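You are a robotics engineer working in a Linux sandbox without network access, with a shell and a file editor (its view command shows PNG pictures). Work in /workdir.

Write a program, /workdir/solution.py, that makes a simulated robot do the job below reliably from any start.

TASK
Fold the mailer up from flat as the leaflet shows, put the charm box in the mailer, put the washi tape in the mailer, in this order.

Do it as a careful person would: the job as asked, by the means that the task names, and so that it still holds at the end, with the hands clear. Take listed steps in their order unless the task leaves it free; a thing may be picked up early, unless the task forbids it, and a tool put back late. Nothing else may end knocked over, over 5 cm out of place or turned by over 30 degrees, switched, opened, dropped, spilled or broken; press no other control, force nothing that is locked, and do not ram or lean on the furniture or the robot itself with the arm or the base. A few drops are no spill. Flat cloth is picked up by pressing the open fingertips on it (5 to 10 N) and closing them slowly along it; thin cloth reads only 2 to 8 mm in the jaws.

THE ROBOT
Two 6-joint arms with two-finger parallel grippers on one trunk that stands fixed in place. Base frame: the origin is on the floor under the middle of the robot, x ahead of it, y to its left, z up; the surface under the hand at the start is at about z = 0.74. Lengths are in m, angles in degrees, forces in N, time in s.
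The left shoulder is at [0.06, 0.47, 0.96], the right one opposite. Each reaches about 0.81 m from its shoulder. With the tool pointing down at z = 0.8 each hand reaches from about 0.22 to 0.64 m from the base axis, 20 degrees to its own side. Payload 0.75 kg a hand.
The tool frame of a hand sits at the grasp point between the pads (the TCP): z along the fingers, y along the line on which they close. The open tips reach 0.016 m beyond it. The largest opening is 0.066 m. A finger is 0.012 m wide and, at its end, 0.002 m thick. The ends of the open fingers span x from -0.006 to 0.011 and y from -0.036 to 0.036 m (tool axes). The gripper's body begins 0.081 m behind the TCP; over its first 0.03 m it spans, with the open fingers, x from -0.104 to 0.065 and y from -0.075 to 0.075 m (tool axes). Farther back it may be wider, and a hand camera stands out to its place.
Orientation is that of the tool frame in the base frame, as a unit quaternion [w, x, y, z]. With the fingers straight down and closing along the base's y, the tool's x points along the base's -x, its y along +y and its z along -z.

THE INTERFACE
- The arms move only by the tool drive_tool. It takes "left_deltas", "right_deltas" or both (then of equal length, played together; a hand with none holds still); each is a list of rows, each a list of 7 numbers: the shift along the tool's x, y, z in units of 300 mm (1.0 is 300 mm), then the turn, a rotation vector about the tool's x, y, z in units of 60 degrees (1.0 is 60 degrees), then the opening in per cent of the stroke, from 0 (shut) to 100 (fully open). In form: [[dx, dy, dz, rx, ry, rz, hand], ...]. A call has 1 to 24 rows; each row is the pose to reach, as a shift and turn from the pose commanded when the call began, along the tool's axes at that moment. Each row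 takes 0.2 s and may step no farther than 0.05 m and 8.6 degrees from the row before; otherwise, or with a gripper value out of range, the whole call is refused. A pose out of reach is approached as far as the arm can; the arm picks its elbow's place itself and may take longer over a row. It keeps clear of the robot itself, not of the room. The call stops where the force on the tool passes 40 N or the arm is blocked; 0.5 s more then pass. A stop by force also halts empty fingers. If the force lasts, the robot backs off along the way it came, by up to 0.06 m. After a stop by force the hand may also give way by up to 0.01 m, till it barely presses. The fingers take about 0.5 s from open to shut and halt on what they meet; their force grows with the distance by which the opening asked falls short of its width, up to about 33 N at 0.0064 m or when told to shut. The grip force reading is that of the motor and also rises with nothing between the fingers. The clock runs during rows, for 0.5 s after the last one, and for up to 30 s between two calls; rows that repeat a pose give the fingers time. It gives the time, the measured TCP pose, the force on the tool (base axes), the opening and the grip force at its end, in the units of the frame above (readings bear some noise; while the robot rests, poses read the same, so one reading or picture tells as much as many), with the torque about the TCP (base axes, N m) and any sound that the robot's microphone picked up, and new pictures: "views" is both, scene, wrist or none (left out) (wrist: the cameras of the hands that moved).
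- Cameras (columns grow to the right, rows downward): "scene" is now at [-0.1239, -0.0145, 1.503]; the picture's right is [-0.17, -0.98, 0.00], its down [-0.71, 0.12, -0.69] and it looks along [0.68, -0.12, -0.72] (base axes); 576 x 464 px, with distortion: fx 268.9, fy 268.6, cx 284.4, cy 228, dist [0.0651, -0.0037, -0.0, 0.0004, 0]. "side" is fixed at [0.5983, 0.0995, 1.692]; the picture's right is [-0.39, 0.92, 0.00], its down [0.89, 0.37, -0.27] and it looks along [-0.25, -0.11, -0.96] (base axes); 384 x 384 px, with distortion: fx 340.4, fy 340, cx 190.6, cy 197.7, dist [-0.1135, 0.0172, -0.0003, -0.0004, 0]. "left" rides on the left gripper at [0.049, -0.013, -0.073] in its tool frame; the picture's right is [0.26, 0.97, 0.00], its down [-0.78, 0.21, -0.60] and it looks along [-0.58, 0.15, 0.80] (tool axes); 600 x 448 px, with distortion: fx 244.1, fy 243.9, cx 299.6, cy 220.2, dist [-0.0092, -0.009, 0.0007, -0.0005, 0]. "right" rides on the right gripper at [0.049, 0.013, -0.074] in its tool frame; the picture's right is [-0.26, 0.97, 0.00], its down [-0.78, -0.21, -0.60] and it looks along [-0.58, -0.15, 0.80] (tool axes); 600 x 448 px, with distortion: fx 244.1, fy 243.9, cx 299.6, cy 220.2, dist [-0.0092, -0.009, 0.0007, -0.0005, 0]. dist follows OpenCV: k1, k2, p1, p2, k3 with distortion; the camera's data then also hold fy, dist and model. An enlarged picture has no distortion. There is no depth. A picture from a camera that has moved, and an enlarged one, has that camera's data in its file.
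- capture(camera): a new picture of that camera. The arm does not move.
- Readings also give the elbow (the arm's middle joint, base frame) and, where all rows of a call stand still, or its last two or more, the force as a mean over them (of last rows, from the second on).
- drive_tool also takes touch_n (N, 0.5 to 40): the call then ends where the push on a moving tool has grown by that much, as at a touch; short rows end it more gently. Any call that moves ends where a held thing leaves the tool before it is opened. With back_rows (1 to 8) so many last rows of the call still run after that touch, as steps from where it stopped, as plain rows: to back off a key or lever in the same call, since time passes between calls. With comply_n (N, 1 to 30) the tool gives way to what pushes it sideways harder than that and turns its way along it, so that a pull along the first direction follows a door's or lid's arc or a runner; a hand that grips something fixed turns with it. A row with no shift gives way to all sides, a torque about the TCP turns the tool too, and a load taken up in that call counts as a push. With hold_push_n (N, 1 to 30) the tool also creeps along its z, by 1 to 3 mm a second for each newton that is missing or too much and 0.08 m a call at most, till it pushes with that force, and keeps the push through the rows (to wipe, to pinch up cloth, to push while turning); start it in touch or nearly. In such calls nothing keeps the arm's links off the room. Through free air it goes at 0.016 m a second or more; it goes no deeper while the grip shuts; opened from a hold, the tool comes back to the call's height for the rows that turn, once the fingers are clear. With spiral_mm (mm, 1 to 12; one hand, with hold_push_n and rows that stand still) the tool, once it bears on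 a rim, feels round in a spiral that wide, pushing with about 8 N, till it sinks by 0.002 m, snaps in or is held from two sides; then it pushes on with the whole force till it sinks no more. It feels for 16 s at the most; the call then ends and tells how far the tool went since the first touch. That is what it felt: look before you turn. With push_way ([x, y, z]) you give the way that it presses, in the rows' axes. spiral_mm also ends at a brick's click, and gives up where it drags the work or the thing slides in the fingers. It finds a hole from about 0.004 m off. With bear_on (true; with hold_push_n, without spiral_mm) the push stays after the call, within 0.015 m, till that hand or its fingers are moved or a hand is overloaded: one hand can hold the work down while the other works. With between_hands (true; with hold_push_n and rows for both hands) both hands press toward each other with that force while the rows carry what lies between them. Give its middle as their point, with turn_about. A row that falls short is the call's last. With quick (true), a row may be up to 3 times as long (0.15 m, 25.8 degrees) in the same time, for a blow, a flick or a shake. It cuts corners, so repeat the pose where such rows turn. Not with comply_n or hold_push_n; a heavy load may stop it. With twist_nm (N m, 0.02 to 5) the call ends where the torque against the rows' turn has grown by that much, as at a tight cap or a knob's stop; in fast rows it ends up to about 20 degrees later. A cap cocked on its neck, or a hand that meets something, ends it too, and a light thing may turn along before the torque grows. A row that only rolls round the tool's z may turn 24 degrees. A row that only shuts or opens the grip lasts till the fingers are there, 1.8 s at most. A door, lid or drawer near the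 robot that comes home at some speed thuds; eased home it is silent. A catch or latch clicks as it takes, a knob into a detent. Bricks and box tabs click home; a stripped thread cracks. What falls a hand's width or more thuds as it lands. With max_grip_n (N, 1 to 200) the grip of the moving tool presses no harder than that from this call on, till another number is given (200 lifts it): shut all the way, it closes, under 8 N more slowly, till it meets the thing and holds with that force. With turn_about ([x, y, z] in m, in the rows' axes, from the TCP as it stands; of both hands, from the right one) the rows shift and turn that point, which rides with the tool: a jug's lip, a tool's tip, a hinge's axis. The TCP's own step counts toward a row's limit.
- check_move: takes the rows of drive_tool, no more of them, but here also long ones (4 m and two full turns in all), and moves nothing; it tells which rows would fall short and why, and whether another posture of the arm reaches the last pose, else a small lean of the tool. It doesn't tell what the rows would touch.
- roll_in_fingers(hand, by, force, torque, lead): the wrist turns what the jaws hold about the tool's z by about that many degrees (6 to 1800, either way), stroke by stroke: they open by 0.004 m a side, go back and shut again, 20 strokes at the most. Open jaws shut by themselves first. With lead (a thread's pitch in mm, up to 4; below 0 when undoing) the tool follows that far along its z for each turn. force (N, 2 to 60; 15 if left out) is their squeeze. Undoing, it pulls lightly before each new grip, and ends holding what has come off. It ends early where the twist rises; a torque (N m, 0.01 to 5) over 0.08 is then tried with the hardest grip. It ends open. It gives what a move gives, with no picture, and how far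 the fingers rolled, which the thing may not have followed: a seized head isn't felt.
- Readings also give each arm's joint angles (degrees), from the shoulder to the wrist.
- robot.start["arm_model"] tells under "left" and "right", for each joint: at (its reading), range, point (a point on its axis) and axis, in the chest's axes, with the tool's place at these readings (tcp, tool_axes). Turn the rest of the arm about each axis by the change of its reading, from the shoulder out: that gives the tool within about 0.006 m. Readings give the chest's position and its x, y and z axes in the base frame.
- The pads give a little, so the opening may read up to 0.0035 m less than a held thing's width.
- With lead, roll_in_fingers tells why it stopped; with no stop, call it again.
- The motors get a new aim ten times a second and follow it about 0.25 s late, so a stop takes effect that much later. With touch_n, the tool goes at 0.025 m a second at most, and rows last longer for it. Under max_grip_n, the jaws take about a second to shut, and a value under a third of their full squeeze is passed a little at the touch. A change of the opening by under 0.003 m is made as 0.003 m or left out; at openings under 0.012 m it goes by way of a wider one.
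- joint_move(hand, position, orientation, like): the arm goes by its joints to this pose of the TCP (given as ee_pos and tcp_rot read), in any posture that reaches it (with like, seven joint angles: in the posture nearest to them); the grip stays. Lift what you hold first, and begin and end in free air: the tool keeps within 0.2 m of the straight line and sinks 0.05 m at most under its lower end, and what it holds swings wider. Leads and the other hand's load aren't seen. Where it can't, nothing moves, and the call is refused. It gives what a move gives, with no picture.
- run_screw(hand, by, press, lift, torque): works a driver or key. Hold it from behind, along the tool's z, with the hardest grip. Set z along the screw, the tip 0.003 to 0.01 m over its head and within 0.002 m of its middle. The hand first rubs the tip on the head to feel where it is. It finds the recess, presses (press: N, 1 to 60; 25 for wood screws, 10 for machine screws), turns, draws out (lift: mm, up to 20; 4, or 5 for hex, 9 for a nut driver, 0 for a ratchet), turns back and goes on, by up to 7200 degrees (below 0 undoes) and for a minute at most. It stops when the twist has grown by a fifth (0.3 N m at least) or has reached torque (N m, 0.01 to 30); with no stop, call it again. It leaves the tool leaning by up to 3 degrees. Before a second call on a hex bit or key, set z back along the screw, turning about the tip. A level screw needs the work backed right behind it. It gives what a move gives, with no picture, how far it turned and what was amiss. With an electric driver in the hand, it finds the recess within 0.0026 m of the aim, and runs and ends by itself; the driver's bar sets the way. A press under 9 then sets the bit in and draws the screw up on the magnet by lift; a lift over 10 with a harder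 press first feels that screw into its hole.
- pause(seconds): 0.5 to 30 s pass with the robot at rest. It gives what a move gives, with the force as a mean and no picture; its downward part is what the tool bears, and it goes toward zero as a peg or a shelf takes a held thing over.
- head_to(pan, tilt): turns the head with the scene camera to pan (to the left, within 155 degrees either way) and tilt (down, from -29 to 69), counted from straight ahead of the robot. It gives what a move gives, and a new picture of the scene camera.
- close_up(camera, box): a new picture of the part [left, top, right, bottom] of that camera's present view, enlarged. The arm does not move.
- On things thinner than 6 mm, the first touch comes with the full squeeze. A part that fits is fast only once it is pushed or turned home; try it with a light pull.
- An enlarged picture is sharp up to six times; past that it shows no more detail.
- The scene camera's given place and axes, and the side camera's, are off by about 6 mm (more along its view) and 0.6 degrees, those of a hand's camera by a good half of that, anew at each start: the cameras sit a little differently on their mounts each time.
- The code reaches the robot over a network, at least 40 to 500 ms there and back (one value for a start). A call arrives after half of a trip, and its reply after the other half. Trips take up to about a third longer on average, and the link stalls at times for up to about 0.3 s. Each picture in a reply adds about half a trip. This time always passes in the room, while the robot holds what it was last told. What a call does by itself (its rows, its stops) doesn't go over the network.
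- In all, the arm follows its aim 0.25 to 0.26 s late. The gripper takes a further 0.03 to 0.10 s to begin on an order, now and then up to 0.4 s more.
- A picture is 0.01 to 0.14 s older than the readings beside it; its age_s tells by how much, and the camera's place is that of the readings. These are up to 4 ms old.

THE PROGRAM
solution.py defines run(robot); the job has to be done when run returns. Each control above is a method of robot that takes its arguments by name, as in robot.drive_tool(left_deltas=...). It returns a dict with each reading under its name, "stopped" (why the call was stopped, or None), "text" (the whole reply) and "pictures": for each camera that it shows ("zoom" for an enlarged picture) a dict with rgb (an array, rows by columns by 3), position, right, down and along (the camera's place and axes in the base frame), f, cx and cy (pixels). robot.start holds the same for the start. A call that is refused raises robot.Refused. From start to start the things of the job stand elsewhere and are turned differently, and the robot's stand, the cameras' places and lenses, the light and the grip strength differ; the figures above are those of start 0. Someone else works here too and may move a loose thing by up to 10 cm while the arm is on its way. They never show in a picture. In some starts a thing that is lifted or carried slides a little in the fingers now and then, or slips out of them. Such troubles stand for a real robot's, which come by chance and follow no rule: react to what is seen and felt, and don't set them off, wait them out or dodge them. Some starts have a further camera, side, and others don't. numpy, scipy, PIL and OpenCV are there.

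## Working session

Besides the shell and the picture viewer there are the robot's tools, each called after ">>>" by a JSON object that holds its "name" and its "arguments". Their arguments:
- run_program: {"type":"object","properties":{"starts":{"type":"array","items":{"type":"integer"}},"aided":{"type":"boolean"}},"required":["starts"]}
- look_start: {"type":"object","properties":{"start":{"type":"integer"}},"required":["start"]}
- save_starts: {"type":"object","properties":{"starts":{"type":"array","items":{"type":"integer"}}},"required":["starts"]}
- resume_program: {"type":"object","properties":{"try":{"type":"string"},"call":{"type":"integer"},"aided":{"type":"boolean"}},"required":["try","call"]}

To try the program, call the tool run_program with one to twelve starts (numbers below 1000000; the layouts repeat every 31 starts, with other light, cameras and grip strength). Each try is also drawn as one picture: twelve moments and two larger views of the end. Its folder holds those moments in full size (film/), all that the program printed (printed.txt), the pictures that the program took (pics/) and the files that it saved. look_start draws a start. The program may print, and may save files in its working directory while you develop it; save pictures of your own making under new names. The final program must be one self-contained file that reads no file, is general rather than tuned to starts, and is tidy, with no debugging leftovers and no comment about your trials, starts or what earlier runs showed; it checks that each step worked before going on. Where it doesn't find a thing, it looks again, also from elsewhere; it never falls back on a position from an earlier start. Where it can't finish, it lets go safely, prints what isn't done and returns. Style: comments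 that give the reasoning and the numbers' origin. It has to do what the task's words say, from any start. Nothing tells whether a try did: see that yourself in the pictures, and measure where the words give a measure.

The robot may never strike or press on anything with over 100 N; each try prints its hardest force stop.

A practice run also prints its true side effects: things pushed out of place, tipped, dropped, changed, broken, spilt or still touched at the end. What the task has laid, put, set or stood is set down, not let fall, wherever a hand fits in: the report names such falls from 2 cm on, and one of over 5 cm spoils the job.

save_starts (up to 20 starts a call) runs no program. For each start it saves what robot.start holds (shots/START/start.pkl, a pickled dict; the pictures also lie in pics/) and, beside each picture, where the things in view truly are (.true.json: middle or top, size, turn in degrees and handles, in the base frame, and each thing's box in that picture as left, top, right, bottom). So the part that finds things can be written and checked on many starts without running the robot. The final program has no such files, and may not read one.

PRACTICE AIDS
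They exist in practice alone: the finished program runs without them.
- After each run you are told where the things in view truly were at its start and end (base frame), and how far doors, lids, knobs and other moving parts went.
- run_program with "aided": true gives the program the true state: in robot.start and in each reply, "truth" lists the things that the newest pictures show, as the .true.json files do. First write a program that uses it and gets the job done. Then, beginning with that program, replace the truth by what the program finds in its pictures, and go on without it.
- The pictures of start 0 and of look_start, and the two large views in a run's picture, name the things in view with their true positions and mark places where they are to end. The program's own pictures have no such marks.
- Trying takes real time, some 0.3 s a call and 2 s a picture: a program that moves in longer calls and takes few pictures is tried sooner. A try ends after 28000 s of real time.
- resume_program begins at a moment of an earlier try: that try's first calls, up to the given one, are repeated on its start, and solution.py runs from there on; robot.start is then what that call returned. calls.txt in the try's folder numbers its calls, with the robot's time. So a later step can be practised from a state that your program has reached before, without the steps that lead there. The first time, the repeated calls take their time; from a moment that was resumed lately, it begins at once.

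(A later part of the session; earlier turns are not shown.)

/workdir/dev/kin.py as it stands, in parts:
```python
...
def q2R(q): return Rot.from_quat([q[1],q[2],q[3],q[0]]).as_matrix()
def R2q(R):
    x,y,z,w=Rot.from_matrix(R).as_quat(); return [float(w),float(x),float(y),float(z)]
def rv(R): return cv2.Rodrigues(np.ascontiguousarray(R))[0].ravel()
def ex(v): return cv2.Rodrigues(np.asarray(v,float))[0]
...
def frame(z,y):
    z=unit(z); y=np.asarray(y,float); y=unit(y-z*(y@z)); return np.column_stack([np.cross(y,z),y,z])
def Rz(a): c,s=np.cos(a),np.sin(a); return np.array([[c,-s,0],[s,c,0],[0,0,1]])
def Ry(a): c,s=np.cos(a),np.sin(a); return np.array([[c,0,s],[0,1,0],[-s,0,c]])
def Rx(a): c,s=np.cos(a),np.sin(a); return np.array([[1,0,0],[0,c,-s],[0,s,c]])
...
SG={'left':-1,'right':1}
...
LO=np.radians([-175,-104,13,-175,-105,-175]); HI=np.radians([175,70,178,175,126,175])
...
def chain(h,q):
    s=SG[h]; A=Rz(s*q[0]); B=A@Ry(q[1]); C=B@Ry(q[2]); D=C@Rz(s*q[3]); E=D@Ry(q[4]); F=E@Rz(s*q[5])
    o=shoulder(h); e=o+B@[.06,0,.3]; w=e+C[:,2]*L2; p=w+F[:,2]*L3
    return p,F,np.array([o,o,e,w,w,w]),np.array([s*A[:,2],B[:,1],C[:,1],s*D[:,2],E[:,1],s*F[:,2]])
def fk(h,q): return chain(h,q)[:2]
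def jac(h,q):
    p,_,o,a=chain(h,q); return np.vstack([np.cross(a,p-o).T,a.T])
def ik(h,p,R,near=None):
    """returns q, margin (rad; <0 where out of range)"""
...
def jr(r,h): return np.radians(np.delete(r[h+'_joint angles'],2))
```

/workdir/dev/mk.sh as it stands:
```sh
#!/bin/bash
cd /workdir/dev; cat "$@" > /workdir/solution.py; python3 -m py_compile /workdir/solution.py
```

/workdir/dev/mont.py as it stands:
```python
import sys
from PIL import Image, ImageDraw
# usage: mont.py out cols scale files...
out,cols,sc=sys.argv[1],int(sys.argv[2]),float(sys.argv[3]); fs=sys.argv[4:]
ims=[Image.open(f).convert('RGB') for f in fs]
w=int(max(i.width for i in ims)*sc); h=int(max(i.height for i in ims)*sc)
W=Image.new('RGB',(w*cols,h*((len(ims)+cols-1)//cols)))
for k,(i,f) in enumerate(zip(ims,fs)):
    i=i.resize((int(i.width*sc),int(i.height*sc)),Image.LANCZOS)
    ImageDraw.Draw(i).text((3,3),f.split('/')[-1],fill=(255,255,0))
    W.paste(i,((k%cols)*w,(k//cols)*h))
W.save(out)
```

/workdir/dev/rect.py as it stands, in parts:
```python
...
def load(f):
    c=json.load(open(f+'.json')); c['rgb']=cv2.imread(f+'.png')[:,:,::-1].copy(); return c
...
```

View /workdir/pics/m1.png

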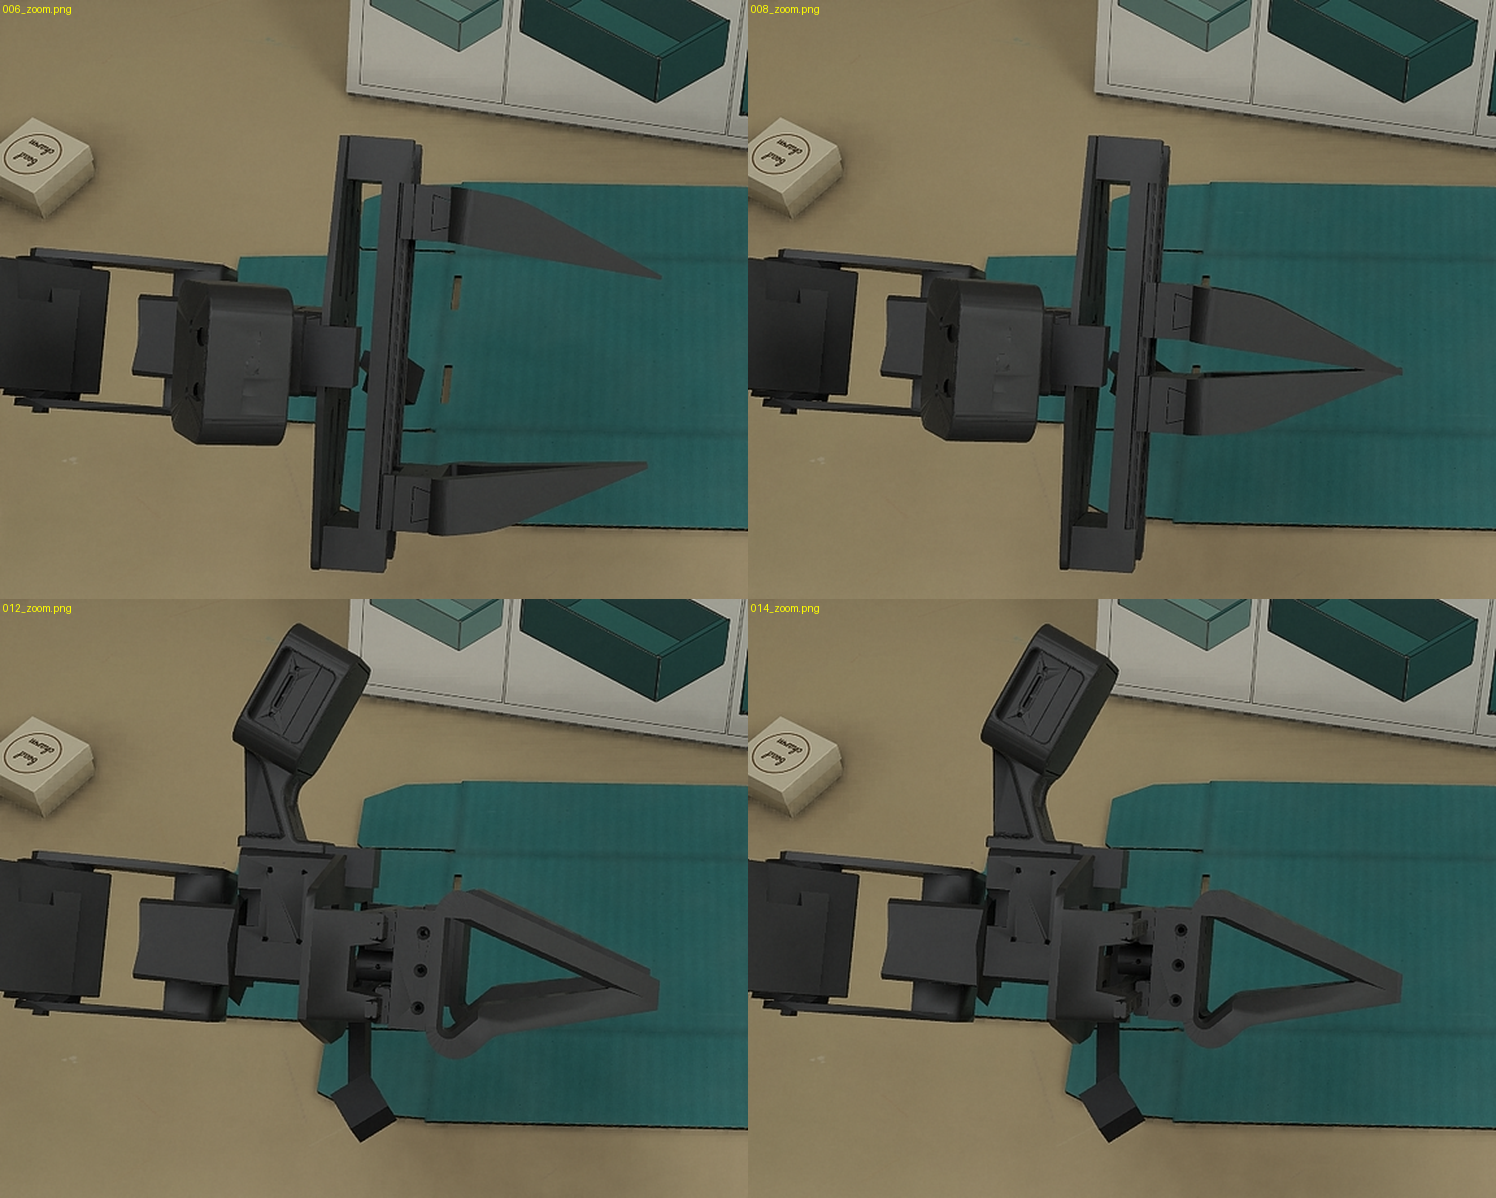

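```bash
cd /workdir/dev; cat > cal4.py <<'E'
from kin import *
def grav(h,q):
    p,F,o,a=chain(h,q); e,w=o[2],o[3]
    pts=[(0.8,(o[0]+e)/2+0*e,2),(0.9,(e+w)/2,3),(0.9,w+F[:,2]*.07,6)]
    t=np.zeros(6)
    for m,c,n in pts:
        for i in range(n): t[i]+=np.cross(c-o[i],[0,0,-9.81*m])@a[i]
    return t
for st in(2,3,7):
  L=pickle.load(open(f'../runs/004_start{st}/log.pkl','rb'))
  for h in SG:
    D=[];T=[];G=[]
    for tag,cmd,r in L[1:]:
        if tag=='cal' and h in r['pictures']:
            q=ik(h,np.array(r[h+'_ee_pos']),q2R(r[h+'_tcp_rot']),jr(r,h))[0]; qc=ik(h,*cmd[h],q)[0]
            D.append(q-qc); T.append(jac(h,q).T@np.r_[r[h+'_force'],r[h+'_torque']]); G.append(grav(h,q))
    D,T,G=map(np.array,(D,T,G)); s=''
    for i in range(6):
        A=np.c_[T[:,i],G[:,i]]; x=np.linalg.lstsq(A,D[:,i],rcond=1e-6)[0]
        s+=f' | K={1/x[0]:.0f} g={np.degrees(x[1]):.2f} r={np.degrees((A@x-D[:,i]).std()):.2f} Tsd={T[:,i].std():.2f}'
    print(st,h,s)
L=pickle.load(open(f'../runs/003_start2/log.pkl','rb'))
for tag,cmd,r in L:
    if tag in('press','release','zero'):
        h='left';q=ik(h,np.array(r[h+'_ee_pos']),q2R(r[h+'_tcp_rot']),jr(r,h))[0]; qc=ik(h,*cmd[h],q)[0]
        print(tag,np.round(np.degrees(q-qc),2),np.round(jac(h,q).T@np.r_[r[h+'_mean force'],r[h+'_torque']],2))
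E
python3 cal4.py
```

```text
2 left  | K=294 g=0.00 r=0.27 Tsd=0.57 | K=145 g=0.10 r=0.69 Tsd=0.49 | K=196 g=0.15 r=0.44 Tsd=1.63 | K=-152 g=1.30 r=0.45 Tsd=0.18 | K=-1522 g=0.34 r=0.40 Tsd=1.14 | K=8 g=-0.00 r=0.53 Tsd=0.06
2 right  | K=182 g=0.00 r=0.27 Tsd=0.38 | K=-309 g=0.15 r=0.78 Tsd=0.45 | K=223 g=0.14 r=0.29 Tsd=1.86 | K=-180 g=0.60 r=0.33 Tsd=0.18 | K=-788 g=0.55 r=0.27 Tsd=1.22 | K=13 g=-0.00 r=0.31 Tsd=0.06
3 left  | K=282 g=0.00 r=0.20 Tsd=0.62 | K=164 g=0.09 r=0.75 Tsd=0.60 | K=174 g=0.15 r=0.30 Tsd=1.46 | K=480 g=1.51 r=0.50 Tsd=0.16 | K=-780 g=0.32 r=0.31 Tsd=0.99 | K=8 g=0.00 r=0.54 Tsd=0.06
3 right  | K=315 g=0.00 r=0.21 Tsd=0.36 | K=77 g=0.07 r=0.68 Tsd=0.32 | K=160 g=0.17 r=0.33 Tsd=1.47 | K=-40 g=1.95 r=0.47 Tsd=0.14 | K=-365 g=0.32 r=0.33 Tsd=0.90 | K=19 g=0.00 r=0.43 Tsd=0.06
7 left  | K=374 g=0.00 r=0.21 Tsd=0.48 | K=332 g=0.10 r=0.55 Tsd=0.47 | K=199 g=0.14 r=0.19 Tsd=1.49 | K=1548 g=0.20 r=0.32 Tsd=0.19 | K=-420 g=0.86 r=0.19 Tsd=0.83 | K=14 g=0.00 r=0.32 Tsd=0.06
7 right  | K=677 g=0.00 r=0.22 Tsd=0.37 | K=-67 g=0.18 r=0.77 Tsd=0.32 | K=148 g=0.14 r=0.27 Tsd=1.80 | K=-105 g=1.64 r=0.32 Tsd=0.13 | K=-240 g=0.32 r=0.27 Tsd=1.13 | K=16 g=-0.00 r=0.34 Tsd=0.05
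zero [-0.02 -0.21  0.42  0.07 -0.31 -0.1 ] [ 0.31 -1.48 -1.8  -0.05 -1.36  0.01]
press [-0.03 -0.49  0.4   0.09 -0.02 -0.18] [ 0.09 -0.79 -0.76 -0.03 -0.44 -0.  ]
press [ 0.   -0.73  0.33  0.07 -0.04 -0.17] [-0.04 -0.79 -0.18 -0.04  0.29 -0.01]
press [ 0.01 -1.26  0.99 -0.01 -0.63 -0.06] [ 0.11 -2.42 -1.74 -0.18 -0.68 -0.04]
press [ 0.03 -1.6   1.13 -0.09 -0.5  -0.05] [-0.13 -2.94 -1.   -0.18  0.56 -0.04]
press [ 0.03 -1.77  0.87 -0.11 -0.43 -0.23] [-0.16 -3.71 -1.92 -0.27 -0.12 -0.02]
release [ 0.03 -1.38  0.68 -0.12 -0.62 -0.17] [-0.06 -3.8  -1.72 -0.29  0.11 -0.09]
release [ 0.05 -1.26  1.05 -0.27 -1.16  0.01] [ 0.64 -4.99 -3.94 -0.25 -1.9  -0.07]
release [ 0.06 -0.88  0.82 -0.25 -1.16 -0.09] [ 0.04 -3.03 -2.29 -0.27 -1.08 -0.02]
release [ 0.09 -0.4   0.38 -0.26 -0.59  0.11] [ 0.18 -1.23 -1.1  -0.08 -0.63  0.  ]
release [ 0.06 -0.11  0.37 -0.19 -0.8   0.12] [ 0.79 -2.43 -2.96 -0.04 -2.28 -0.  ]
release [ 0.09  0.02  0.63 -0.18 -0.85  0.2 ] [ 0.7  -1.7  -2.38 -0.   -1.98  0.01]
release [ 0.07  0.16  0.88 -0.19 -1.07  0.36] [ 0.43 -1.18 -2.07 -0.   -1.89  0.07]
release [ 0.05  0.61  0.51  0.01 -0.44  0.22] [ 0.31  0.38 -0.53  0.07 -0.92  0.05]
```

```bash
cd /workdir/dev; cat > rig1.py <<'E'
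LOG=[]; TXT=open('log.txt','w')
def say(*a): print(*a,file=TXT,flush=True)
TABLE=.74; TIP=.016; STROKE=.066
SAG=np.radians([0,.14,.16,.6,.5,0]); FRIC=np.radians([.22,.75,.52,.25,.2,.35]); KJ=np.array([100,220,200,15,35,12.])
def grav(h,q):
    p,F,o,a=chain(h,q); e,w=o[2],o[3]; t=np.zeros(6)
    for m,c,n in((0.8,(o[0]+e)/2,2),(0.9,(e+w)/2,3),(0.9,w+F[:,2]*.07,6)):
        t[:n]+=(np.cross(c-o[:n],[0,0,-9.81*m])*a[:n]).sum(1)
    return t
class Arm:
    def __init__(s,h,r):
        s.h=h; s.off=np.zeros(6); s.dir=np.zeros(6); s.trim=np.zeros(6)
        s.read(r); s.cmd=(s.rp,s.rR); s.q=s.rq.copy(); s.gap=float(np.clip(r[h+'_finger_gap'],0,STROKE)); s.F=np.zeros(3)
    def read(s,r):
        h=s.h; s.rp=np.array(r[h+'_ee_pos'],float); s.rR=q2R(r[h+'_tcp_rot']); s.rq=ik(h,s.rp,s.rR,jr(r,h))[0]; s.rgap=r[h+'_finger_gap']; s.rF=r[h+'_force']
    def true(s): return fk(s.h,s.rq+s.off)
    def aim(s): return fk(s.h,s.q)
    def row(s,p,R,F):
        q,m=ik(s.h,p,R,s.q)
        s.dir=np.clip(s.dir+(q-s.q)/np.radians(.15),-1,1); s.q=q
        c=q-s.off-SAG*grav(s.h,q)+FRIC*s.dir+s.trim+jac(s.h,q)[:3].T@F/KJ
        if m<0 or (c>HI).any() or (c<LO).any(): s.bad=np.round(np.degrees(c))
        return fk(s.h,np.clip(c,LO+.002,HI-.002))
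class W:
    """waypoint: fingertip position, rotation, gap, finger (-1,0,1), force"""
    def __init__(s,tip,R,gap=0.,finger=0,F=(0,0,0)):
        s.tip=np.array(tip,float); s.R=R; s.gap=gap; s.lever=np.array([0,finger*gap/2,TIP]); s.F=np.array(F,float)
class Rig:
    def __init__(s,robot):
        s.robot=robot; s.arm={h:Arm(h,robot.start) for h in SG}; s.n=0; s.c=np.zeros(3); s.M=np.eye(3); s.truth={}
        s.note(robot.start,'start'); s.n=0
    def note(s,r,tag=''):
        s.n+=1
        for h,a in s.arm.items():
            if h+'_ee_pos' in r: a.read(r)
        LOG.append((tag,{h:a.cmd for h,a in s.arm.items()},r))
        if r.get('pictures') and 'truth' in r:
            T={t['name']:t for t in r['truth']}; s.truth.update(T)
            o={''.join(w[0] for w in n.split()[1:]).upper():t['now'] for n,t in T.items() if 'now' in t}
            m=T.get('mailer',{})
            say(f"   #{s.n} {tag} truth",m.get('centre'),m.get('yaw'),m.get('tilt'),' '.join(f'{k}={v:.0f}' for k,v in sorted(o.items()) if abs(v)>.6),'| flat',' '.join(k for k,v in sorted(o.items()) if abs(v)<=.6))
        for l in r['text'].split('\n'):
            if 'sound' in l or 'click' in l or 'thud' in l: say('   ',l)
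        return r
    def zoom(s,tag='',box=(185,150,385,310)): return s.note(s.robot.close_up(camera='scene',box=list(box)),tag)
    def setM(s,x,y,yaw): s.c=np.array([x,y,TABLE]); s.M=Rz(yaw)
    def jm(s,h,p,R):
        a=s.arm[h]; r=s.robot.joint_move(hand=h,position=list(map(float,p)),orientation=R2q(R)); a.cmd=(np.array(p,float),R); s.note(r,'jm'); a.q=a.rq+a.off; a.dir[:]=0; a.F=np.zeros(3)
    def move(s,tag='',views='none',step=0.025,ang=6.0,hold=0,**kw):
        paths={h:kw.pop(h) for h in SG if h in kw}
        nw=len(next(iter(paths.values()))); rows={h:[] for h in paths}
        for h in paths: s.arm[h].bad=None
        for i in range(nw):
            n=1; seg={}
            for h in paths:
                a=s.arm[h]; w=paths[h][i]; p0,R0=a.aim(); t0=p0+R0@w.lever; t1=s.c+s.M@w.tip; dr=rv(R0.T@s.M@w.R)
                seg[h]=(t0,t1,R0,dr,a.F,s.M@w.F,w)
                n=max(n,np.linalg.norm(t1-t0)/step,np.degrees(np.linalg.norm(dr))/ang,np.linalg.norm(s.M@w.F-a.F)/4)
            n=int(np.ceil(n-1e-6))
            for h,(t0,t1,R0,dr,F0,F1,w) in seg.items():
                a=s.arm[h]
                for k in np.arange(1,n+1)/n:
                    R=R0@ex(dr*k); rows[h].append((*a.row(t0+(t1-t0)*k-R@w.lever,R,F0+(F1-F0)*k),w.gap))
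                a.F=F1; a.gap=w.gap
        for h in paths:
            rows[h]+=[rows[h][-1]]*hold
            if s.arm[h].bad is not None: say('UNREACHABLE',tag,h,s.arm[h].bad)
        # split steps that are too long for one row
        out={h:[] for h in paths}; prev={h:s.arm[h].cmd for h in paths}
        for i in range(len(next(iter(rows.values())))):
            n=int(np.ceil(max(max(np.linalg.norm(rows[h][i][0]-prev[h][0])/.048,np.degrees(np.linalg.norm(rv(prev[h][1].T@rows[h][i][1])))/8.3,1) for h in paths)))
            for h in paths:
                (p0,R0),(p,R,g)=prev[h],rows[h][i]
                out[h]+=[(p0+(p-p0)*k/n,R0@ex(rv(R0.T@R)*k/n),g) for k in range(1,n+1)]; prev[h]=(p,R)
        rows=out; N=len(next(iter(rows.values())))
        for b in range(0,N,24):
            args={}
            for h in paths:
                p0,R0=s.arm[h].cmd
                args[h+'_deltas']=[[*map(float,R0.T@(p-p0)/0.3),*map(float,np.degrees(rv(R0.T@R))/60),float(np.clip(g/STROKE*100,0,100))] for p,R,g in rows[h][b:b+24]]
            r=s.robot.drive_tool(views=views if b+24>=N else 'none',**args,**kw)
            for h in paths: s.arm[h].cmd=rows[h][b:b+24][-1][:2]
            s.note(r,tag)
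            extra=[l for l in r['text'].split('\n') if 'short' in l]
            if extra: say('   ',extra)
            if r['stopped']:
                for h in paths: a=s.arm[h]; a.cmd=(a.rp,a.rR); a.q=a.rq+a.off
                break
        for h in paths:
            a=s.arm[h]; w=paths[h][-1]; p,R=a.true(); t=s.M.T@(p+R@w.lever-s.c)
            say(f"#{s.n} {tag} {h[0]} t={r.get('t')} tip={np.round(t*1000,1)} err={np.round((t-w.tip)*1000,1)} rot={np.degrees(np.linalg.norm(rv(R.T@s.M@w.R))):.1f} F={a.rF} gap={a.rgap} q={np.round(np.degrees(a.rq))}",r['stopped'] or '')
        return r
def dump():
    pickle.dump(LOG,open('log.pkl','wb'))
def tool(h,pitch,lean,roll=0):
    """pitch: tip towards +x; lean: tip towards the mailer's middle; roll about the tool's z; jaws close along x at roll 0"""
    s=-SG[h]; p,l,r=np.radians([pitch,lean,roll])
    return Ry(-p)@Rx(-s*l)@Rz(s*r)@frame([0,0,-1],[s,0,0])
OFFS={'left':[2.1,-0.4,0.6,-3.6,-2.3,1.1],'right':[-0.9,0.5,-1.,1.6,1.9,-0.8]}
def setup(robot):
    g=Rig(robot)
    for h in SG: g.arm[h].off=np.radians(OFFS[h]); g.arm[h].q=g.arm[h].rq+g.arm[h].off
    return g
def pose_from_truth(g):
    A=[];B=[]
    for n,t in g.truth.items():
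        if 'pivot' in t and n.endswith(('outer wall','k wall','t wall')):
            A.append(complex(.0665*(('back' in n)-('front' in n)),.1083*(('left' in n)-('right' in n)))); B.append(complex(*t['pivot'][:2]))
    A.append(0);B.append(complex(*g.truth['mailer']['centre'][:2]))
    A,B=np.array(A),np.array(B); w=np.sum((B-B.mean())*np.conj(A-A.mean())); w/=abs(w); c=B.mean()-w*A.mean()
    g.setM(c.real,c.imag,np.angle(w)); say('mailer',g.c,np.degrees(np.angle(w)))
E
cat > e4.py <<'E'
def run(robot):
    g=setup(robot)
    g.note(robot.head_to(pan=0,tilt=55))
    for h in SG: g.jm(h,[0.36,-0.3*SG[h],.92],tool(h,10,20))
    g.zoom(); pose_from_truth(g)
    P=lambda z,F=0:{h:[W([0,-.15*SG[h],z],tool(h,10,20),F=(0,0,-F))] for h in SG}
    g.move('above',**P(.03))
    g.move('down',**P(.003),step=.008)
    g.move('press',**P(.003,6))
    g.setM(.40,0,0)
    g.move('drag',**P(.003,6),step=.01)
    g.move('rel',**P(.003,0))
    g.move('up',**P(.04))
    g.zoom(); pose_from_truth(g)
    h='right'; R=tool(h,10,25)
    g.move('hold',right=[W([.04,-.09,.03],R),W([.04,-.09,.003],R),W([.04,-.09,.003],R,F=(0,0,-8))],step=.01)
    R=tool('left',30,10); L=lambda x,z,F=(0,0,0):W([x,.07,z],R,STROKE,-1,F)
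    g.move('pre',left=[L(-.14,.04)])
    g.move('table',left=[L(-.14,.002),L(-.14,.001,(0,0,-2))],step=.008,views='wrist')
    g.move('edge',left=[L(-.128,.001,(0,0,-2)),L(-.128,.001,(4,0,-2))],step=.004,views='wrist')
    g.zoom()
    g.move('lift',left=[L(-.128,.001,(4,0,0)),L(-.127,.012,(4,0,0))],step=.003,views='wrist')
    g.zoom()
    arc=lambda a,r=.05:L(-.0665-r*np.cos(np.radians(a)),.0015+r*np.sin(np.radians(a)))
    for a0,a1 in((20,45),(30,90),(60,120),(80,150)):
        g.move('arc',left=[arc(a) for a in range(a0,a1+1,5)],step=.01)
        g.zoom()
        g.move('back',left=[arc(a) for a in range(a1,max(a1-90,10)-1,-10)],step=.01)
        g.zoom()
    g.note(robot.pause(seconds=20))
    g.zoom()
    dump()
E
./mk.sh kin.py rig1.py e4.py
cat > last.sh <<'E'
#!/bin/bash
ls -d /workdir/runs/* | tail -1
E
chmod +x last.sh
```

```text
(no output)
```

>>> {"name": "run_program", "arguments": {"starts": [2], "aided": true}}

```text
start 2: the program ran to its end; ended at 84 s after 36 calls; force stops 0; side effects: kit box is still touched; picture: runs/006_start2/film.png
truly, at the start (base frame, m): mailer middle [0.482, -0.019, 0.741], turned -91.0 degrees; charm box middle [0.616, 0.357, 0.753], turned 58.0 degrees; mailer inside top [0.486, -0.019, 0.743], turned -91.0 degrees; washi tape middle [0.471, -0.331, 0.75], turned 118.0 degrees; mailer right front ear middle [0.382, -0.151, 0.741], turned to 0.0 degrees (shut 90.0, open 0.0); mailer right outer wall middle [0.479, -0.159, 0.741], turned to 0.0 degrees (shut 90.0, open 0.0); mailer right wall top middle [0.478, -0.193, 0.741], turned to 0.0 degrees (shut 90.0, open 0.0); mailer front wall middle [0.384, -0.016, 0.741], turned to 0.0 degrees (shut 90.0, open 0.0); mailer right inner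 wall middle [0.477, -0.228, 0.741], turned to 0.0 degrees (shut 90.0, open 0.0); mailer right back ear middle [0.576, -0.156, 0.741], turned to 0.0 degrees (shut 90.0, open 0.0); sequin pot middle [0.58, -0.33, 0.759], turned -90.0 degrees; mailer left front ear middle [0.389, 0.119, 0.741], turned to 0.0 degrees (shut 90.0, open 0.0); mailer back wall middle [0.581, -0.021, 0.741], turned to 0.0 degrees (shut 90.0, open 0.0)
truly, at the end (base frame, m): mailer middle [0.418, -0.003, 0.741], turned -90.0 degrees; charm box middle [0.616, 0.357, 0.753], turned 58.0 degrees; mailer inside top [0.422, -0.003, 0.743], turned -90.0 degrees; washi tape middle [0.471, -0.331, 0.75], turned 118.0 degrees; mailer right outer wall middle [0.417, -0.143, 0.742], turned to 0.1 degrees (shut 90.0, open 0.0); mailer right back ear middle [0.514, -0.138, 0.742], turned to 0.0 degrees (shut 90.0, open 0.0); mailer right wall top middle [0.417, -0.178, 0.742], turned to 0.3 degrees (shut 90.0, open 0.0); mailer left front ear middle [0.322, 0.132, 0.742], turned to 0.0 degrees (shut 90.0, open 0.0); mailer front wall middle [0.319, -0.002, 0.742], turned to -0.0 degrees (shut 90.0, open 0.0); mailer back wall middle [0.516, -0.003, 0.741], turned to 0.0 degrees (shut 90.0, open 0.0); mailer right inner wall middle [0.416, -0.212, 0.742], turned to -0.0 degrees (shut 90.0, open 0.0); mailer left outer wall middle [0.418, 0.137, 0.742], turned to -0.0 degrees (shut 90.0, open 0.0); mailer right front ear middle [0.32, -0.137, 0.742], turned to 0.0 degrees (shut 90.0, open 0.0); mailer left wall top middle [0.418, 0.172, 0.742], turned to 0.5 degrees (shut 90.0, open 0.0); mailer left inner wall middle [0.419, 0.206, 0.742], turned to -0.0 degrees (shut 90.0, open 0.0); mailer left back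 ear middle [0.515, 0.131, 0.742], turned to 0.1 degrees (shut 90.0, open 0.0)
truly, parts that move: mailer right front ear turns from 90 (shut) to 0 (open) degrees: 0 at the start, 0 to 0 on the way, 0 at the end; mailer right outer wall turns from 90 (shut) to 0 (open) degrees: 0 at the start, 0 to 0.1 on the way, 0.1 at the end; mailer right wall top turns from 90 (shut) to 0 (open) degrees: 0 at the start, 0 to 0.4 on the way, 0.3 at the end; mailer front wall turns from 90 (shut) to 0 (open) degrees: 0 at the start, 0 to 0.1 on the way, -0 at the end; mailer right inner wall turns from 90 (shut) to 0 (open) degrees: 0 at the start, 0 to 0 on the way, -0 at the end; mailer right back ear turns from 90 (shut) to 0 (open) degrees: 0 at the start, 0 to 0 on the way, 0 at the end; mailer left front ear turns from 90 (shut) to 0 (open) degrees: 0 at the start, 0 to 0 on the way, 0 at the end; mailer back wall turns from 90 (shut) to 0 (open) degrees: 0 at the start, 0 to 0 on the way, 0 at the end
```

```bash
cd $(/workdir/dev/last.sh); cut -c1-200 log.txt | sed 's/| flat.*//'; cd pics; python3 /workdir/dev/mont.py /workdir/pics/m1.png 4 .8 $(ls *zoom.png | tail -11) $(ls *left.png | tail -3)
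```

```text
   #1 start truth [0.482, -0.019, 0.741] -91.0 0  
   #1  truth [0.482, -0.019, 0.741] -91.0 0  
   #4  truth [0.482, -0.019, 0.741] -91.0 0  
mailer [ 0.4824 -0.0186  0.74  ] -1.312349987299677
#5 above l t=10.2 tip=[ -0.3 151.2  30.3] err=[-0.3  1.2  0.3] rot=0.2 F=[-6.3, 3.9, 1.7] gap=0.0 q=[ 32.  40.  88.  24.  37. -75.] 
#5 above r t=10.2 tip=[   0.5 -151.5   28.5] err=[ 0.5 -1.5 -1.5] rot=0.3 F=[-3.5, -3.1, 2.2] gap=0.0 q=[ 32.  35.  98.  22.  29. -78.] 
#6 down l t=11.8 tip=[  3.1 147.6   9.5] err=[ 3.1 -2.4  6.5] rot=0.8 F=[-6.1, 5.0, 8.1] gap=0.0 q=[ 32.  42.  88.  26.  34. -77.] 
#6 down r t=11.8 tip=[   1.1 -149.7    5.9] err=[1.1 0.3 2.9] rot=0.6 F=[-5.1, -4.1, 4.9] gap=0.0 q=[ 32.  38.  98.  24.  26. -79.] 
#7 press l t=13.1 tip=[  3.6 147.1   9.2] err=[ 3.6 -2.9  6.2] rot=1.0 F=[-3.4, 3.2, 15.2] gap=0.0 q=[ 32.  43.  88.  26.  34. -78.] 
#7 press r t=13.1 tip=[   1.4 -149.4    5.3] err=[1.4 0.6 2.3] rot=0.8 F=[-4.2, -2.1, 11.9] gap=0.0 q=[ 32.  38.  98.  24.  26. -81.] 
#8 drag l t=15.9 tip=[  8.5 152.8   9.1] err=[8.5 2.8 6.1] rot=1.2 F=[6.5, -0.8, 5.3] gap=0.0 q=[ 36.  32. 110.  33.  21. -81.] 
#8 drag r t=15.9 tip=[   5.5 -155.3    5.8] err=[ 5.5 -5.3  2.8] rot=0.8 F=[6.2, 1.4, 4.2] gap=0.0 q=[ 39.  31. 112.  28.  17. -79.] 
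#9 rel l t=17.3 tip=[  7.8 151.9   9.3] err=[7.8 1.9 6.3] rot=1.4 F=[4.4, -2.0, 1.2] gap=0.0 q=[ 36.  32. 110.  34.  21. -82.] 
#9 rel r t=17.3 tip=[   4.6 -155.2    6. ] err=[ 4.6 -5.2  3. ] rot=1.1 F=[1.4, -1.6, -0.1] gap=0.0 q=[ 39.  31. 112.  27.  17. -77.] 
#10 up l t=18.6 tip=[ -0.3 151.8  39.3] err=[-0.3  1.8 -0.7] rot=0.2 F=[2.8, -2.1, -3.5] gap=0.0 q=[ 37.  27. 110.  28.  26. -75.] 
#10 up r t=18.6 tip=[  -3.1 -150.6   37.5] err=[-3.1 -0.6 -2.5] rot=0.5 F=[0.8, 0.2, -2.4] gap=0.0 q=[ 40.  26. 112.  22.  22. -72.] 
   #11  truth [0.416, -0.005, 0.742] -91.0 0  
mailer [ 0.4158 -0.0046  0.74  ] -0.5014598899948374
#12 hold r t=22.7 tip=[ 41.  -86.8   6. ] err=[1.  3.2 3. ] rot=0.6 F=[-4.4, -3.3, 17.1] gap=0.0 q=[ 39.  41.  93.  30.  24. -79.] 
#13 pre l t=24.6 tip=[-143.3   70.2   40.6] err=[-3.3  0.2  0.6] rot=0.3 F=[-2.4, 3.2, 1.6] gap=0.0661 q=[ 67.  27. 111. -47.  33.  16.] 
   #14 table truth [0.417, -0.004, 0.741] -91.0 0  
#14 table l t=26.7 tip=[-143.4   69.4   -2.7] err=[-3.4 -0.6 -3.7] rot=0.4 F=[-1.6, 4.2, 1.8] gap=0.0661 q=[ 67.  33. 110. -55.  29.  26.] 
   #15 edge truth [0.417, -0.004, 0.741] -91.0 0  
#15 edge l t=28.7 tip=[-136.3   69.8   -3.1] err=[-8.3 -0.2 -4.1] rot=1.2 F=[-10.8, 6.6, 5.0] gap=0.0661 q=[ 66.  34. 109. -54.  29.  24.] 
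   #16  truth [0.417, -0.004, 0.741] -91.0 0  
   #17 lift truth [0.417, -0.003, 0.741] -90.0 0  
#17 lift l t=31.4 tip=[-136.6   69.7    2.3] err=[-9.6 -0.3 -9.7] rot=1.3 F=[-7.8, -3.2, -10.3] gap=0.0661 q=[ 66.  33. 109. -52.  30.  22.] 
   #18  truth [0.417, -0.003, 0.741] -90.0 0  
#19 arc l t=34.5 tip=[-102.1   70.3   36.1] err=[-0.3  0.3 -0.8] rot=0.2 F=[-0.4, 0.8, -2.9] gap=0.0661 q=[ 62.  30. 106. -45.  32.  10.] 
   #20  truth [0.417, -0.003, 0.741] -90.0 0  
#21 back l t=37.0 tip=[-113.7   71.1   13.5] err=[ 1.1  1.1 -0.9] rot=0.2 F=[1.9, -1.4, 1.5] gap=0.0661 q=[ 63.  32. 108. -51.  30.  18.] 
   #22  truth [0.417, -0.003, 0.741] -90.0 0  
#23 arc l t=41.3 tip=[-67.7  69.8  50.2] err=[-1.2 -0.2 -1.3] rot=0.2 F=[-3.6, 4.6, 1.0] gap=0.0661 q=[ 58.  30. 102. -39.  32.  -1.] 
   #24  truth [0.417, -0.003, 0.741] -90.0 0  
#25 back l t=44.7 tip=[-115.8   71.9    8.5] err=[-0.1  1.9 -1.7] rot=0.4 F=[0.8, -1.0, 1.8] gap=0.0661 q=[ 64.  32. 108. -51.  29.  19.] 
   #26  truth [0.417, -0.003, 0.741] -90.0 0  
#27 arc l t=49.6 tip=[-41.8  68.5  44.7] err=[-0.3 -1.5 -0.1] rot=0.1 F=[-4.1, 3.5, 0.4] gap=0.0661 q=[ 55.  33.  98. -37.  31.  -5.] 
   #28  truth [0.417, -0.003, 0.741] -90.0 0  
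#29 back l t=53.0 tip=[-109.5   69.8   26.3] err=[ 0.3 -0.2 -0.2] rot=0.2 F=[0.3, -1.6, 1.7] gap=0.0661 q=[ 63.  30. 107. -47.  31.  14.] 
   #30  truth [0.417, -0.003, 0.741] -90.0 0  
#31 arc l t=58.4 tip=[-24.   69.5  25.8] err=[-0.8 -0.5 -0.7] rot=0.7 F=[-3.1, 4.0, 1.6] gap=0.0661 q=[ 53.  36.  96. -38.  29.  -5.] 
   #32  truth [0.417, -0.003, 0.741] -90.0 0  
#33 back l t=61.8 tip=[-90.2  70.7  45.7] err=[1.3 0.7 0.9] rot=0.3 F=[2.8, -5.2, -2.8] gap=0.0661 q=[ 61.  29. 105. -43.  32.   6.] 
   #34  truth [0.417, -0.003, 0.741] -90.0 0  
   #36  truth [0.418, -0.003, 0.741] -90.0 0  
```

View /workdir/pics/m1.png

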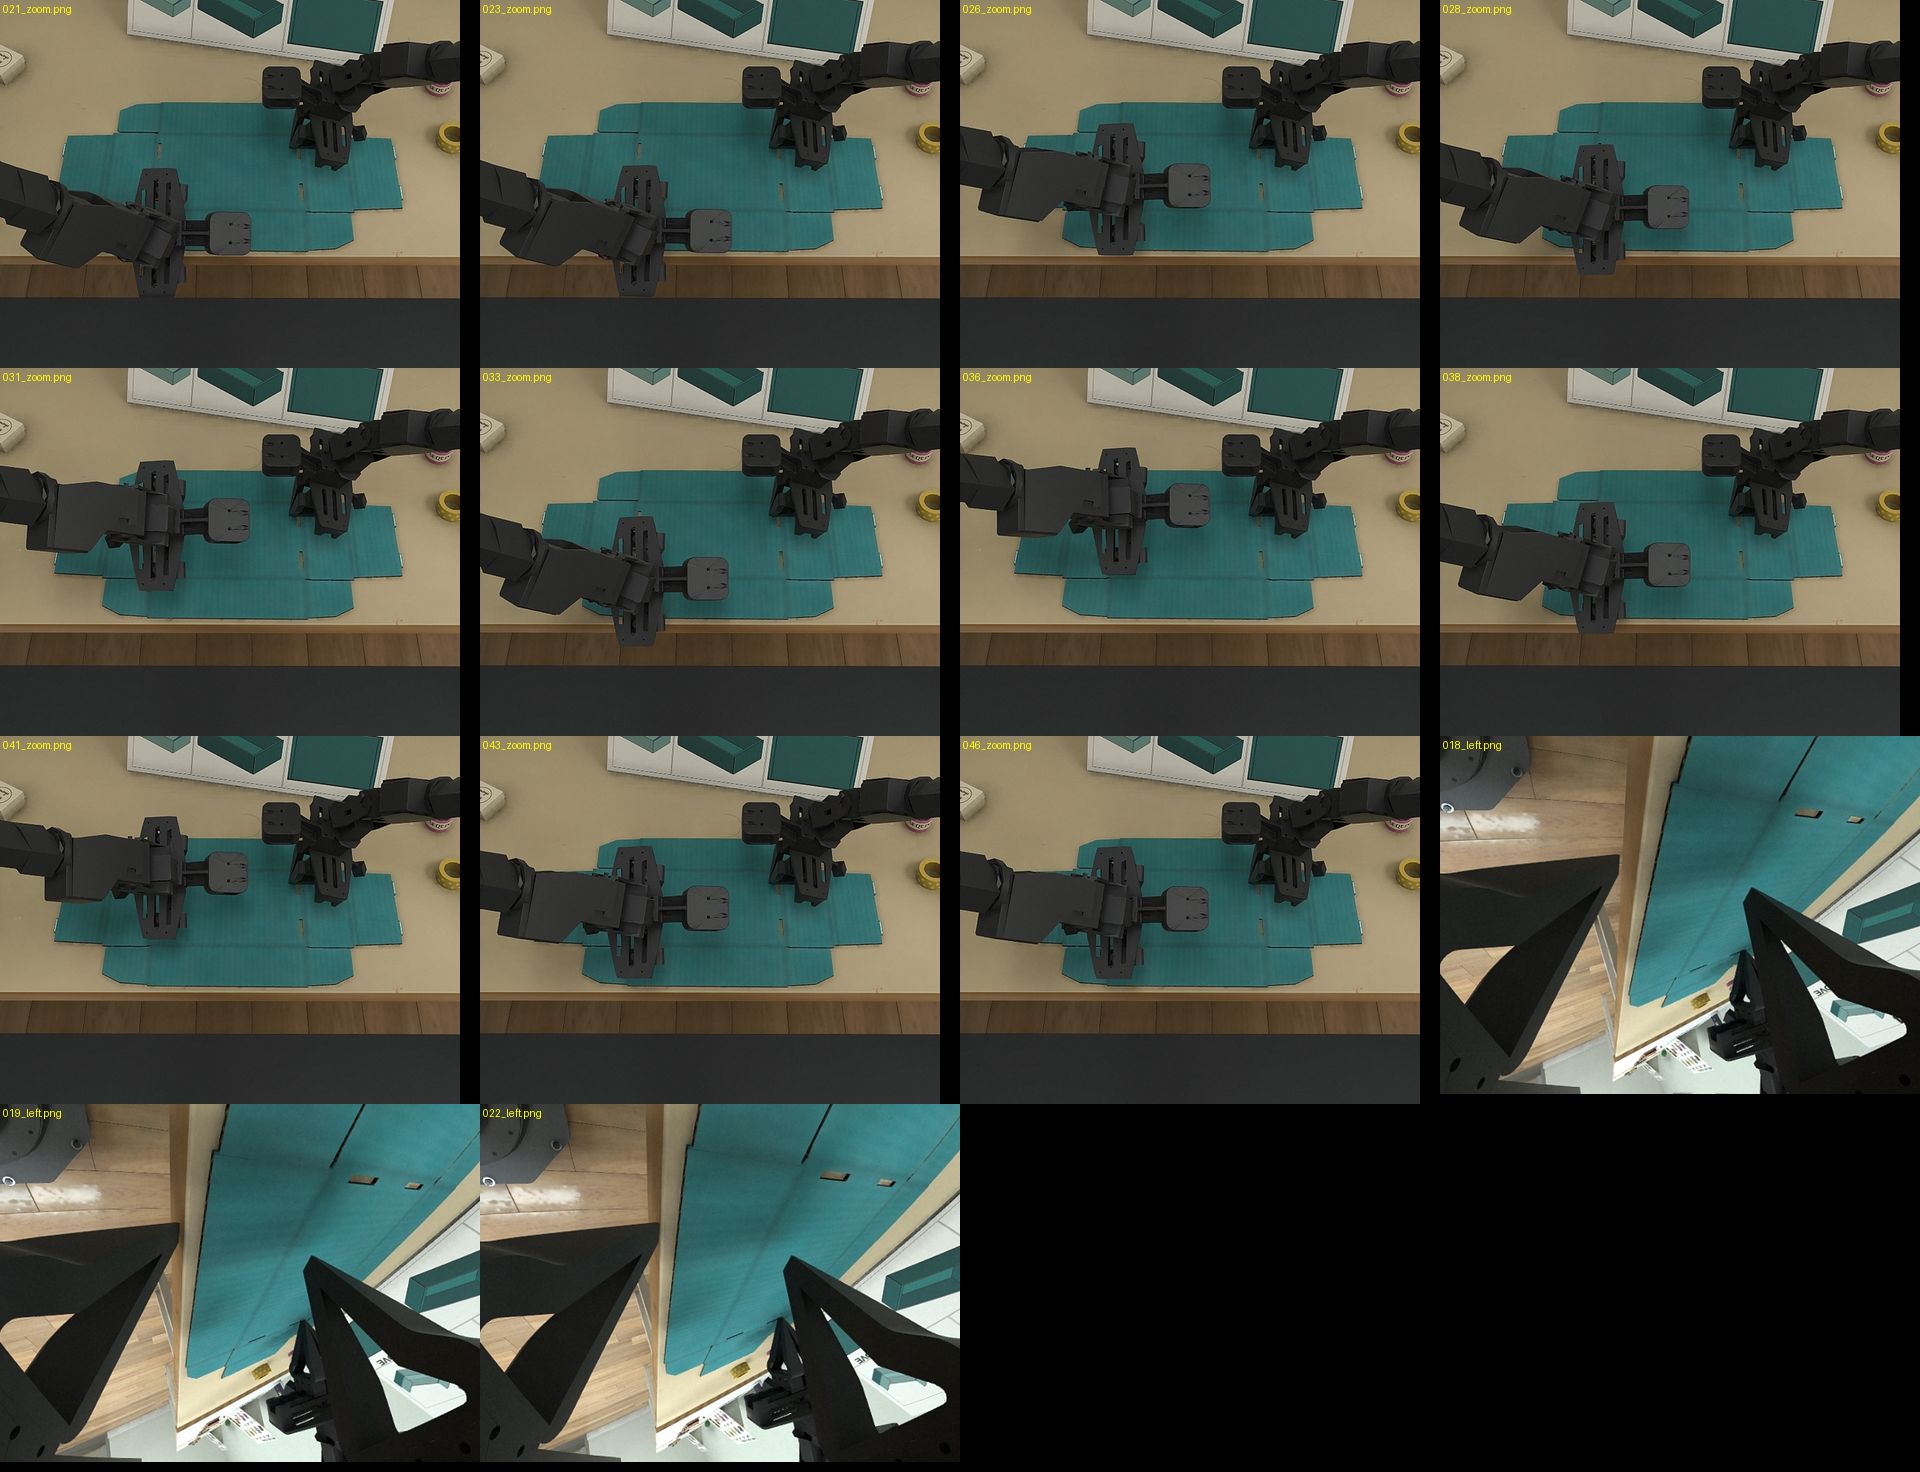

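```bash
cd /workdir/dev; sed -i 's/g.setM(.40,0,0)/g.setM(.43,0,0)/' e4.py; sed -i "s/,'| flat',' '.join(k for k,v in sorted(o.items()) if abs(v)<=.6))/)/" rig1.py; ./mk.sh kin.py rig1.py e4.py
```

```text
(no output)
```

>>> {"name": "run_program", "arguments": {"starts": [2], "aided": true}}

```text
start 2: the program ran to its end; ended at 83 s after 36 calls; force stops 0; side effects: kit box is still touched; picture: runs/007_start2/film.png
truly, at the start (base frame, m): mailer middle [0.482, -0.019, 0.741], turned -91.0 degrees; charm box middle [0.616, 0.357, 0.753], turned 58.0 degrees; mailer inside top [0.486, -0.019, 0.743], turned -91.0 degrees; washi tape middle [0.471, -0.331, 0.75], turned 118.0 degrees; mailer right front ear middle [0.382, -0.151, 0.741], turned to 0.0 degrees (shut 90.0, open 0.0); mailer right outer wall middle [0.479, -0.159, 0.741], turned to 0.0 degrees (shut 90.0, open 0.0); mailer right wall top middle [0.478, -0.193, 0.741], turned to 0.0 degrees (shut 90.0, open 0.0); mailer front wall middle [0.384, -0.016, 0.741], turned to 0.0 degrees (shut 90.0, open 0.0); mailer right inner wall middle [0.477, -0.228, 0.741], turned to 0.0 degrees (shut 90.0, open 0.0); mailer right back ear middle [0.576, -0.156, 0.741], turned to 0.0 degrees (shut 90.0, open 0.0); sequin pot middle [0.58, -0.33, 0.759], turned -90.0 degrees; mailer left front ear middle [0.389, 0.119, 0.741], turned to 0.0 degrees (shut 90.0, open 0.0); mailer back wall middle [0.581, -0.021, 0.741], turned to 0.0 degrees (shut 90.0, open 0.0)
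truly, at the end (base frame, m): mailer middle [0.447, -0.003, 0.741], turned -93.0 degrees; charm box middle [0.616, 0.357, 0.753], turned 58.0 degrees; mailer inside top [0.451, -0.003, 0.743], turned -93.0 degrees; washi tape middle [0.471, -0.331, 0.75], turned 118.0 degrees; mailer right outer wall middle [0.441, -0.143, 0.742], turned to 0.0 degrees (shut 90.0, open 0.0); mailer right back ear middle [0.538, -0.142, 0.742], turned to 0.0 degrees (shut 90.0, open 0.0); mailer right wall top middle [0.439, -0.177, 0.742], turned to 0.3 degrees (shut 90.0, open 0.0); mailer front wall middle [0.349, 0.002, 0.742], turned to -0.0 degrees (shut 90.0, open 0.0); mailer left front ear middle [0.357, 0.136, 0.742], turned to 0.0 degrees (shut 90.0, open 0.0); mailer back wall middle [0.545, -0.007, 0.742], turned to 0.0 degrees (shut 90.0, open 0.0); mailer right inner wall middle [0.437, -0.212, 0.742], turned to -0.0 degrees (shut 90.0, open 0.0); mailer left outer wall middle [0.453, 0.137, 0.742], turned to -0.0 degrees (shut 90.0, open 0.0); mailer right front ear middle [0.344, -0.133, 0.742], turned to 0.0 degrees (shut 90.0, open 0.0); mailer left wall top middle [0.455, 0.172, 0.742], turned to 0.4 degrees (shut 90.0, open 0.0); mailer left inner wall middle [0.457, 0.206, 0.742], turned to -0.0 degrees (shut 90.0, open 0.0); mailer left back ear middle [0.55, 0.127, 0.742], turned to -0.0 degrees (shut 90.0, open 0.0)
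truly, parts that move: mailer right front ear turns from 90 (shut) to 0 (open) degrees: 0 at the start, 0 to 0 on the way, 0 at the end; mailer right outer wall turns from 90 (shut) to 0 (open) degrees: 0 at the start, 0 to 0 on the way, 0 at the end; mailer right wall top turns from 90 (shut) to 0 (open) degrees: 0 at the start, 0 to 0.3 on the way, 0.3 at the end; mailer front wall turns from 90 (shut) to 0 (open) degrees: 0 at the start, 0 to 0.1 on the way, -0 at the end; mailer right inner wall turns from 90 (shut) to 0 (open) degrees: 0 at the start, 0 to 0 on the way, -0 at the end; mailer right back ear turns from 90 (shut) to 0 (open) degrees: 0 at the start, 0 to 0 on the way, 0 at the end; mailer left front ear turns from 90 (shut) to 0 (open) degrees: 0 at the start, 0 to 0 on the way, 0 at the end; mailer back wall turns from 90 (shut) to 0 (open) degrees: 0 at the start, 0 to 0.1 on the way, 0 at the end
```

```bash
cd $(/workdir/dev/last.sh); tail -n +17 log.txt | cut -c1-130; cd pics; python3 /workdir/dev/mont.py /workdir/pics/m1.png 4 .7 $(ls *zoom.png | tail -9) $(ls *left.png | tail -3)
```

```text
   #11  truth [0.441, -0.006, 0.742] -91.0 0 
mailer [ 0.4412 -0.0062  0.74  ] -0.5031444392224562
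#12 hold r t=22.3 tip=[ 42.3 -87.4   5.7] err=[2.3 2.6 2.7] rot=0.8 F=[-2.6, -2.3, 14.2] gap=0.0 q=[ 37.  44.  87.  28.  28. -79.]
#13 pre l t=24.4 tip=[-143.1   70.4   39.7] err=[-3.1  0.4 -0.3] rot=0.4 F=[-1.0, 4.2, 1.7] gap=0.0661 q=[ 64.  28. 108. -45.  32.
   #14 table truth [0.442, -0.005, 0.741] -90.0 0 
#14 table l t=26.5 tip=[-141.7   67.3    4.7] err=[-1.7 -2.7  3.7] rot=0.6 F=[-8.0, 11.5, 18.0] gap=0.0654 q=[ 64.  34. 107. -54. 
   #15 edge truth [0.442, -0.005, 0.741] -90.0 0 
#15 edge l t=28.4 tip=[-135.9   63.6    4.9] err=[-7.9 -6.4  3.9] rot=1.5 F=[-12.4, 7.2, 14.1] gap=0.0661 q=[ 63.  34. 106. -52.  
   #16  truth [0.442, -0.005, 0.741] -90.0 0 
   #17 lift truth [0.447, -0.003, 0.741] -93.0 0 
#17 lift l t=31.1 tip=[-117.9   73.1   14.3] err=[9.1 3.1 2.3] rot=1.1 F=[-1.3, 0.8, -4.2] gap=0.0661 q=[ 61.  33. 106. -51.  30. 
   #18  truth [0.447, -0.003, 0.741] -93.0 0 
#19 arc l t=34.2 tip=[-101.9   70.4   36.3] err=[-0.1  0.4 -0.5] rot=0.4 F=[-0.5, -0.4, -3.2] gap=0.0661 q=[ 59.  31. 103. -42.  3
   #20  truth [0.447, -0.003, 0.741] -93.0 0 
#21 back l t=36.5 tip=[-113.8   71.1   14. ] err=[ 1.   1.1 -0.4] rot=0.1 F=[0.9, -1.0, 2.1] gap=0.0661 q=[ 60.  33. 105. -48.  29
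   #22  truth [0.447, -0.003, 0.741] -93.0 0 
#23 arc l t=40.8 tip=[-68.6  70.4  49.8] err=[-2.1  0.4 -1.7] rot=0.2 F=[-3.8, 5.2, 1.5] gap=0.0661 q=[ 55.  32.  98. -36.  32.  -
   #24  truth [0.447, -0.003, 0.741] -93.0 0 
#25 back l t=44.0 tip=[-116.1   71.6    8.5] err=[-0.4  1.6 -1.7] rot=0.2 F=[0.2, -0.5, 2.7] gap=0.0661 q=[ 61.  34. 105. -49.  29
   #26  truth [0.447, -0.003, 0.741] -93.0 0 
#27 arc l t=49.0 tip=[-41.4  68.9  45.7] err=[ 0.1 -1.1  0.9] rot=0.3 F=[-4.2, 4.9, 2.2] gap=0.0661 q=[ 52.  35.  94. -32.  32. -1
   #28  truth [0.447, -0.003, 0.741] -93.0 0 
#29 back l t=52.4 tip=[-109.1   70.2   26.6] err=[0.7 0.2 0.1] rot=0.3 F=[-0.1, 0.0, 2.0] gap=0.0661 q=[ 60.  32. 104. -45.  30.  
   #30  truth [0.447, -0.003, 0.741] -93.0 0 
#31 arc l t=57.7 tip=[-23.6  69.6  25.7] err=[-0.4 -0.4 -0.8] rot=0.4 F=[-3.7, 4.3, 0.8] gap=0.0661 q=[ 51.  39.  91. -34.  30. -1
   #32  truth [0.447, -0.003, 0.741] -93.0 0 
#33 back l t=61.2 tip=[-90.5  71.2  45.5] err=[1.  1.2 0.7] rot=0.2 F=[4.2, -6.1, -2.5] gap=0.0661 q=[ 58.  31. 102. -39.  31.  -0
   #34  truth [0.447, -0.003, 0.741] -93.0 0 
   #36  truth [0.447, -0.003, 0.741] -93.0 0 
```

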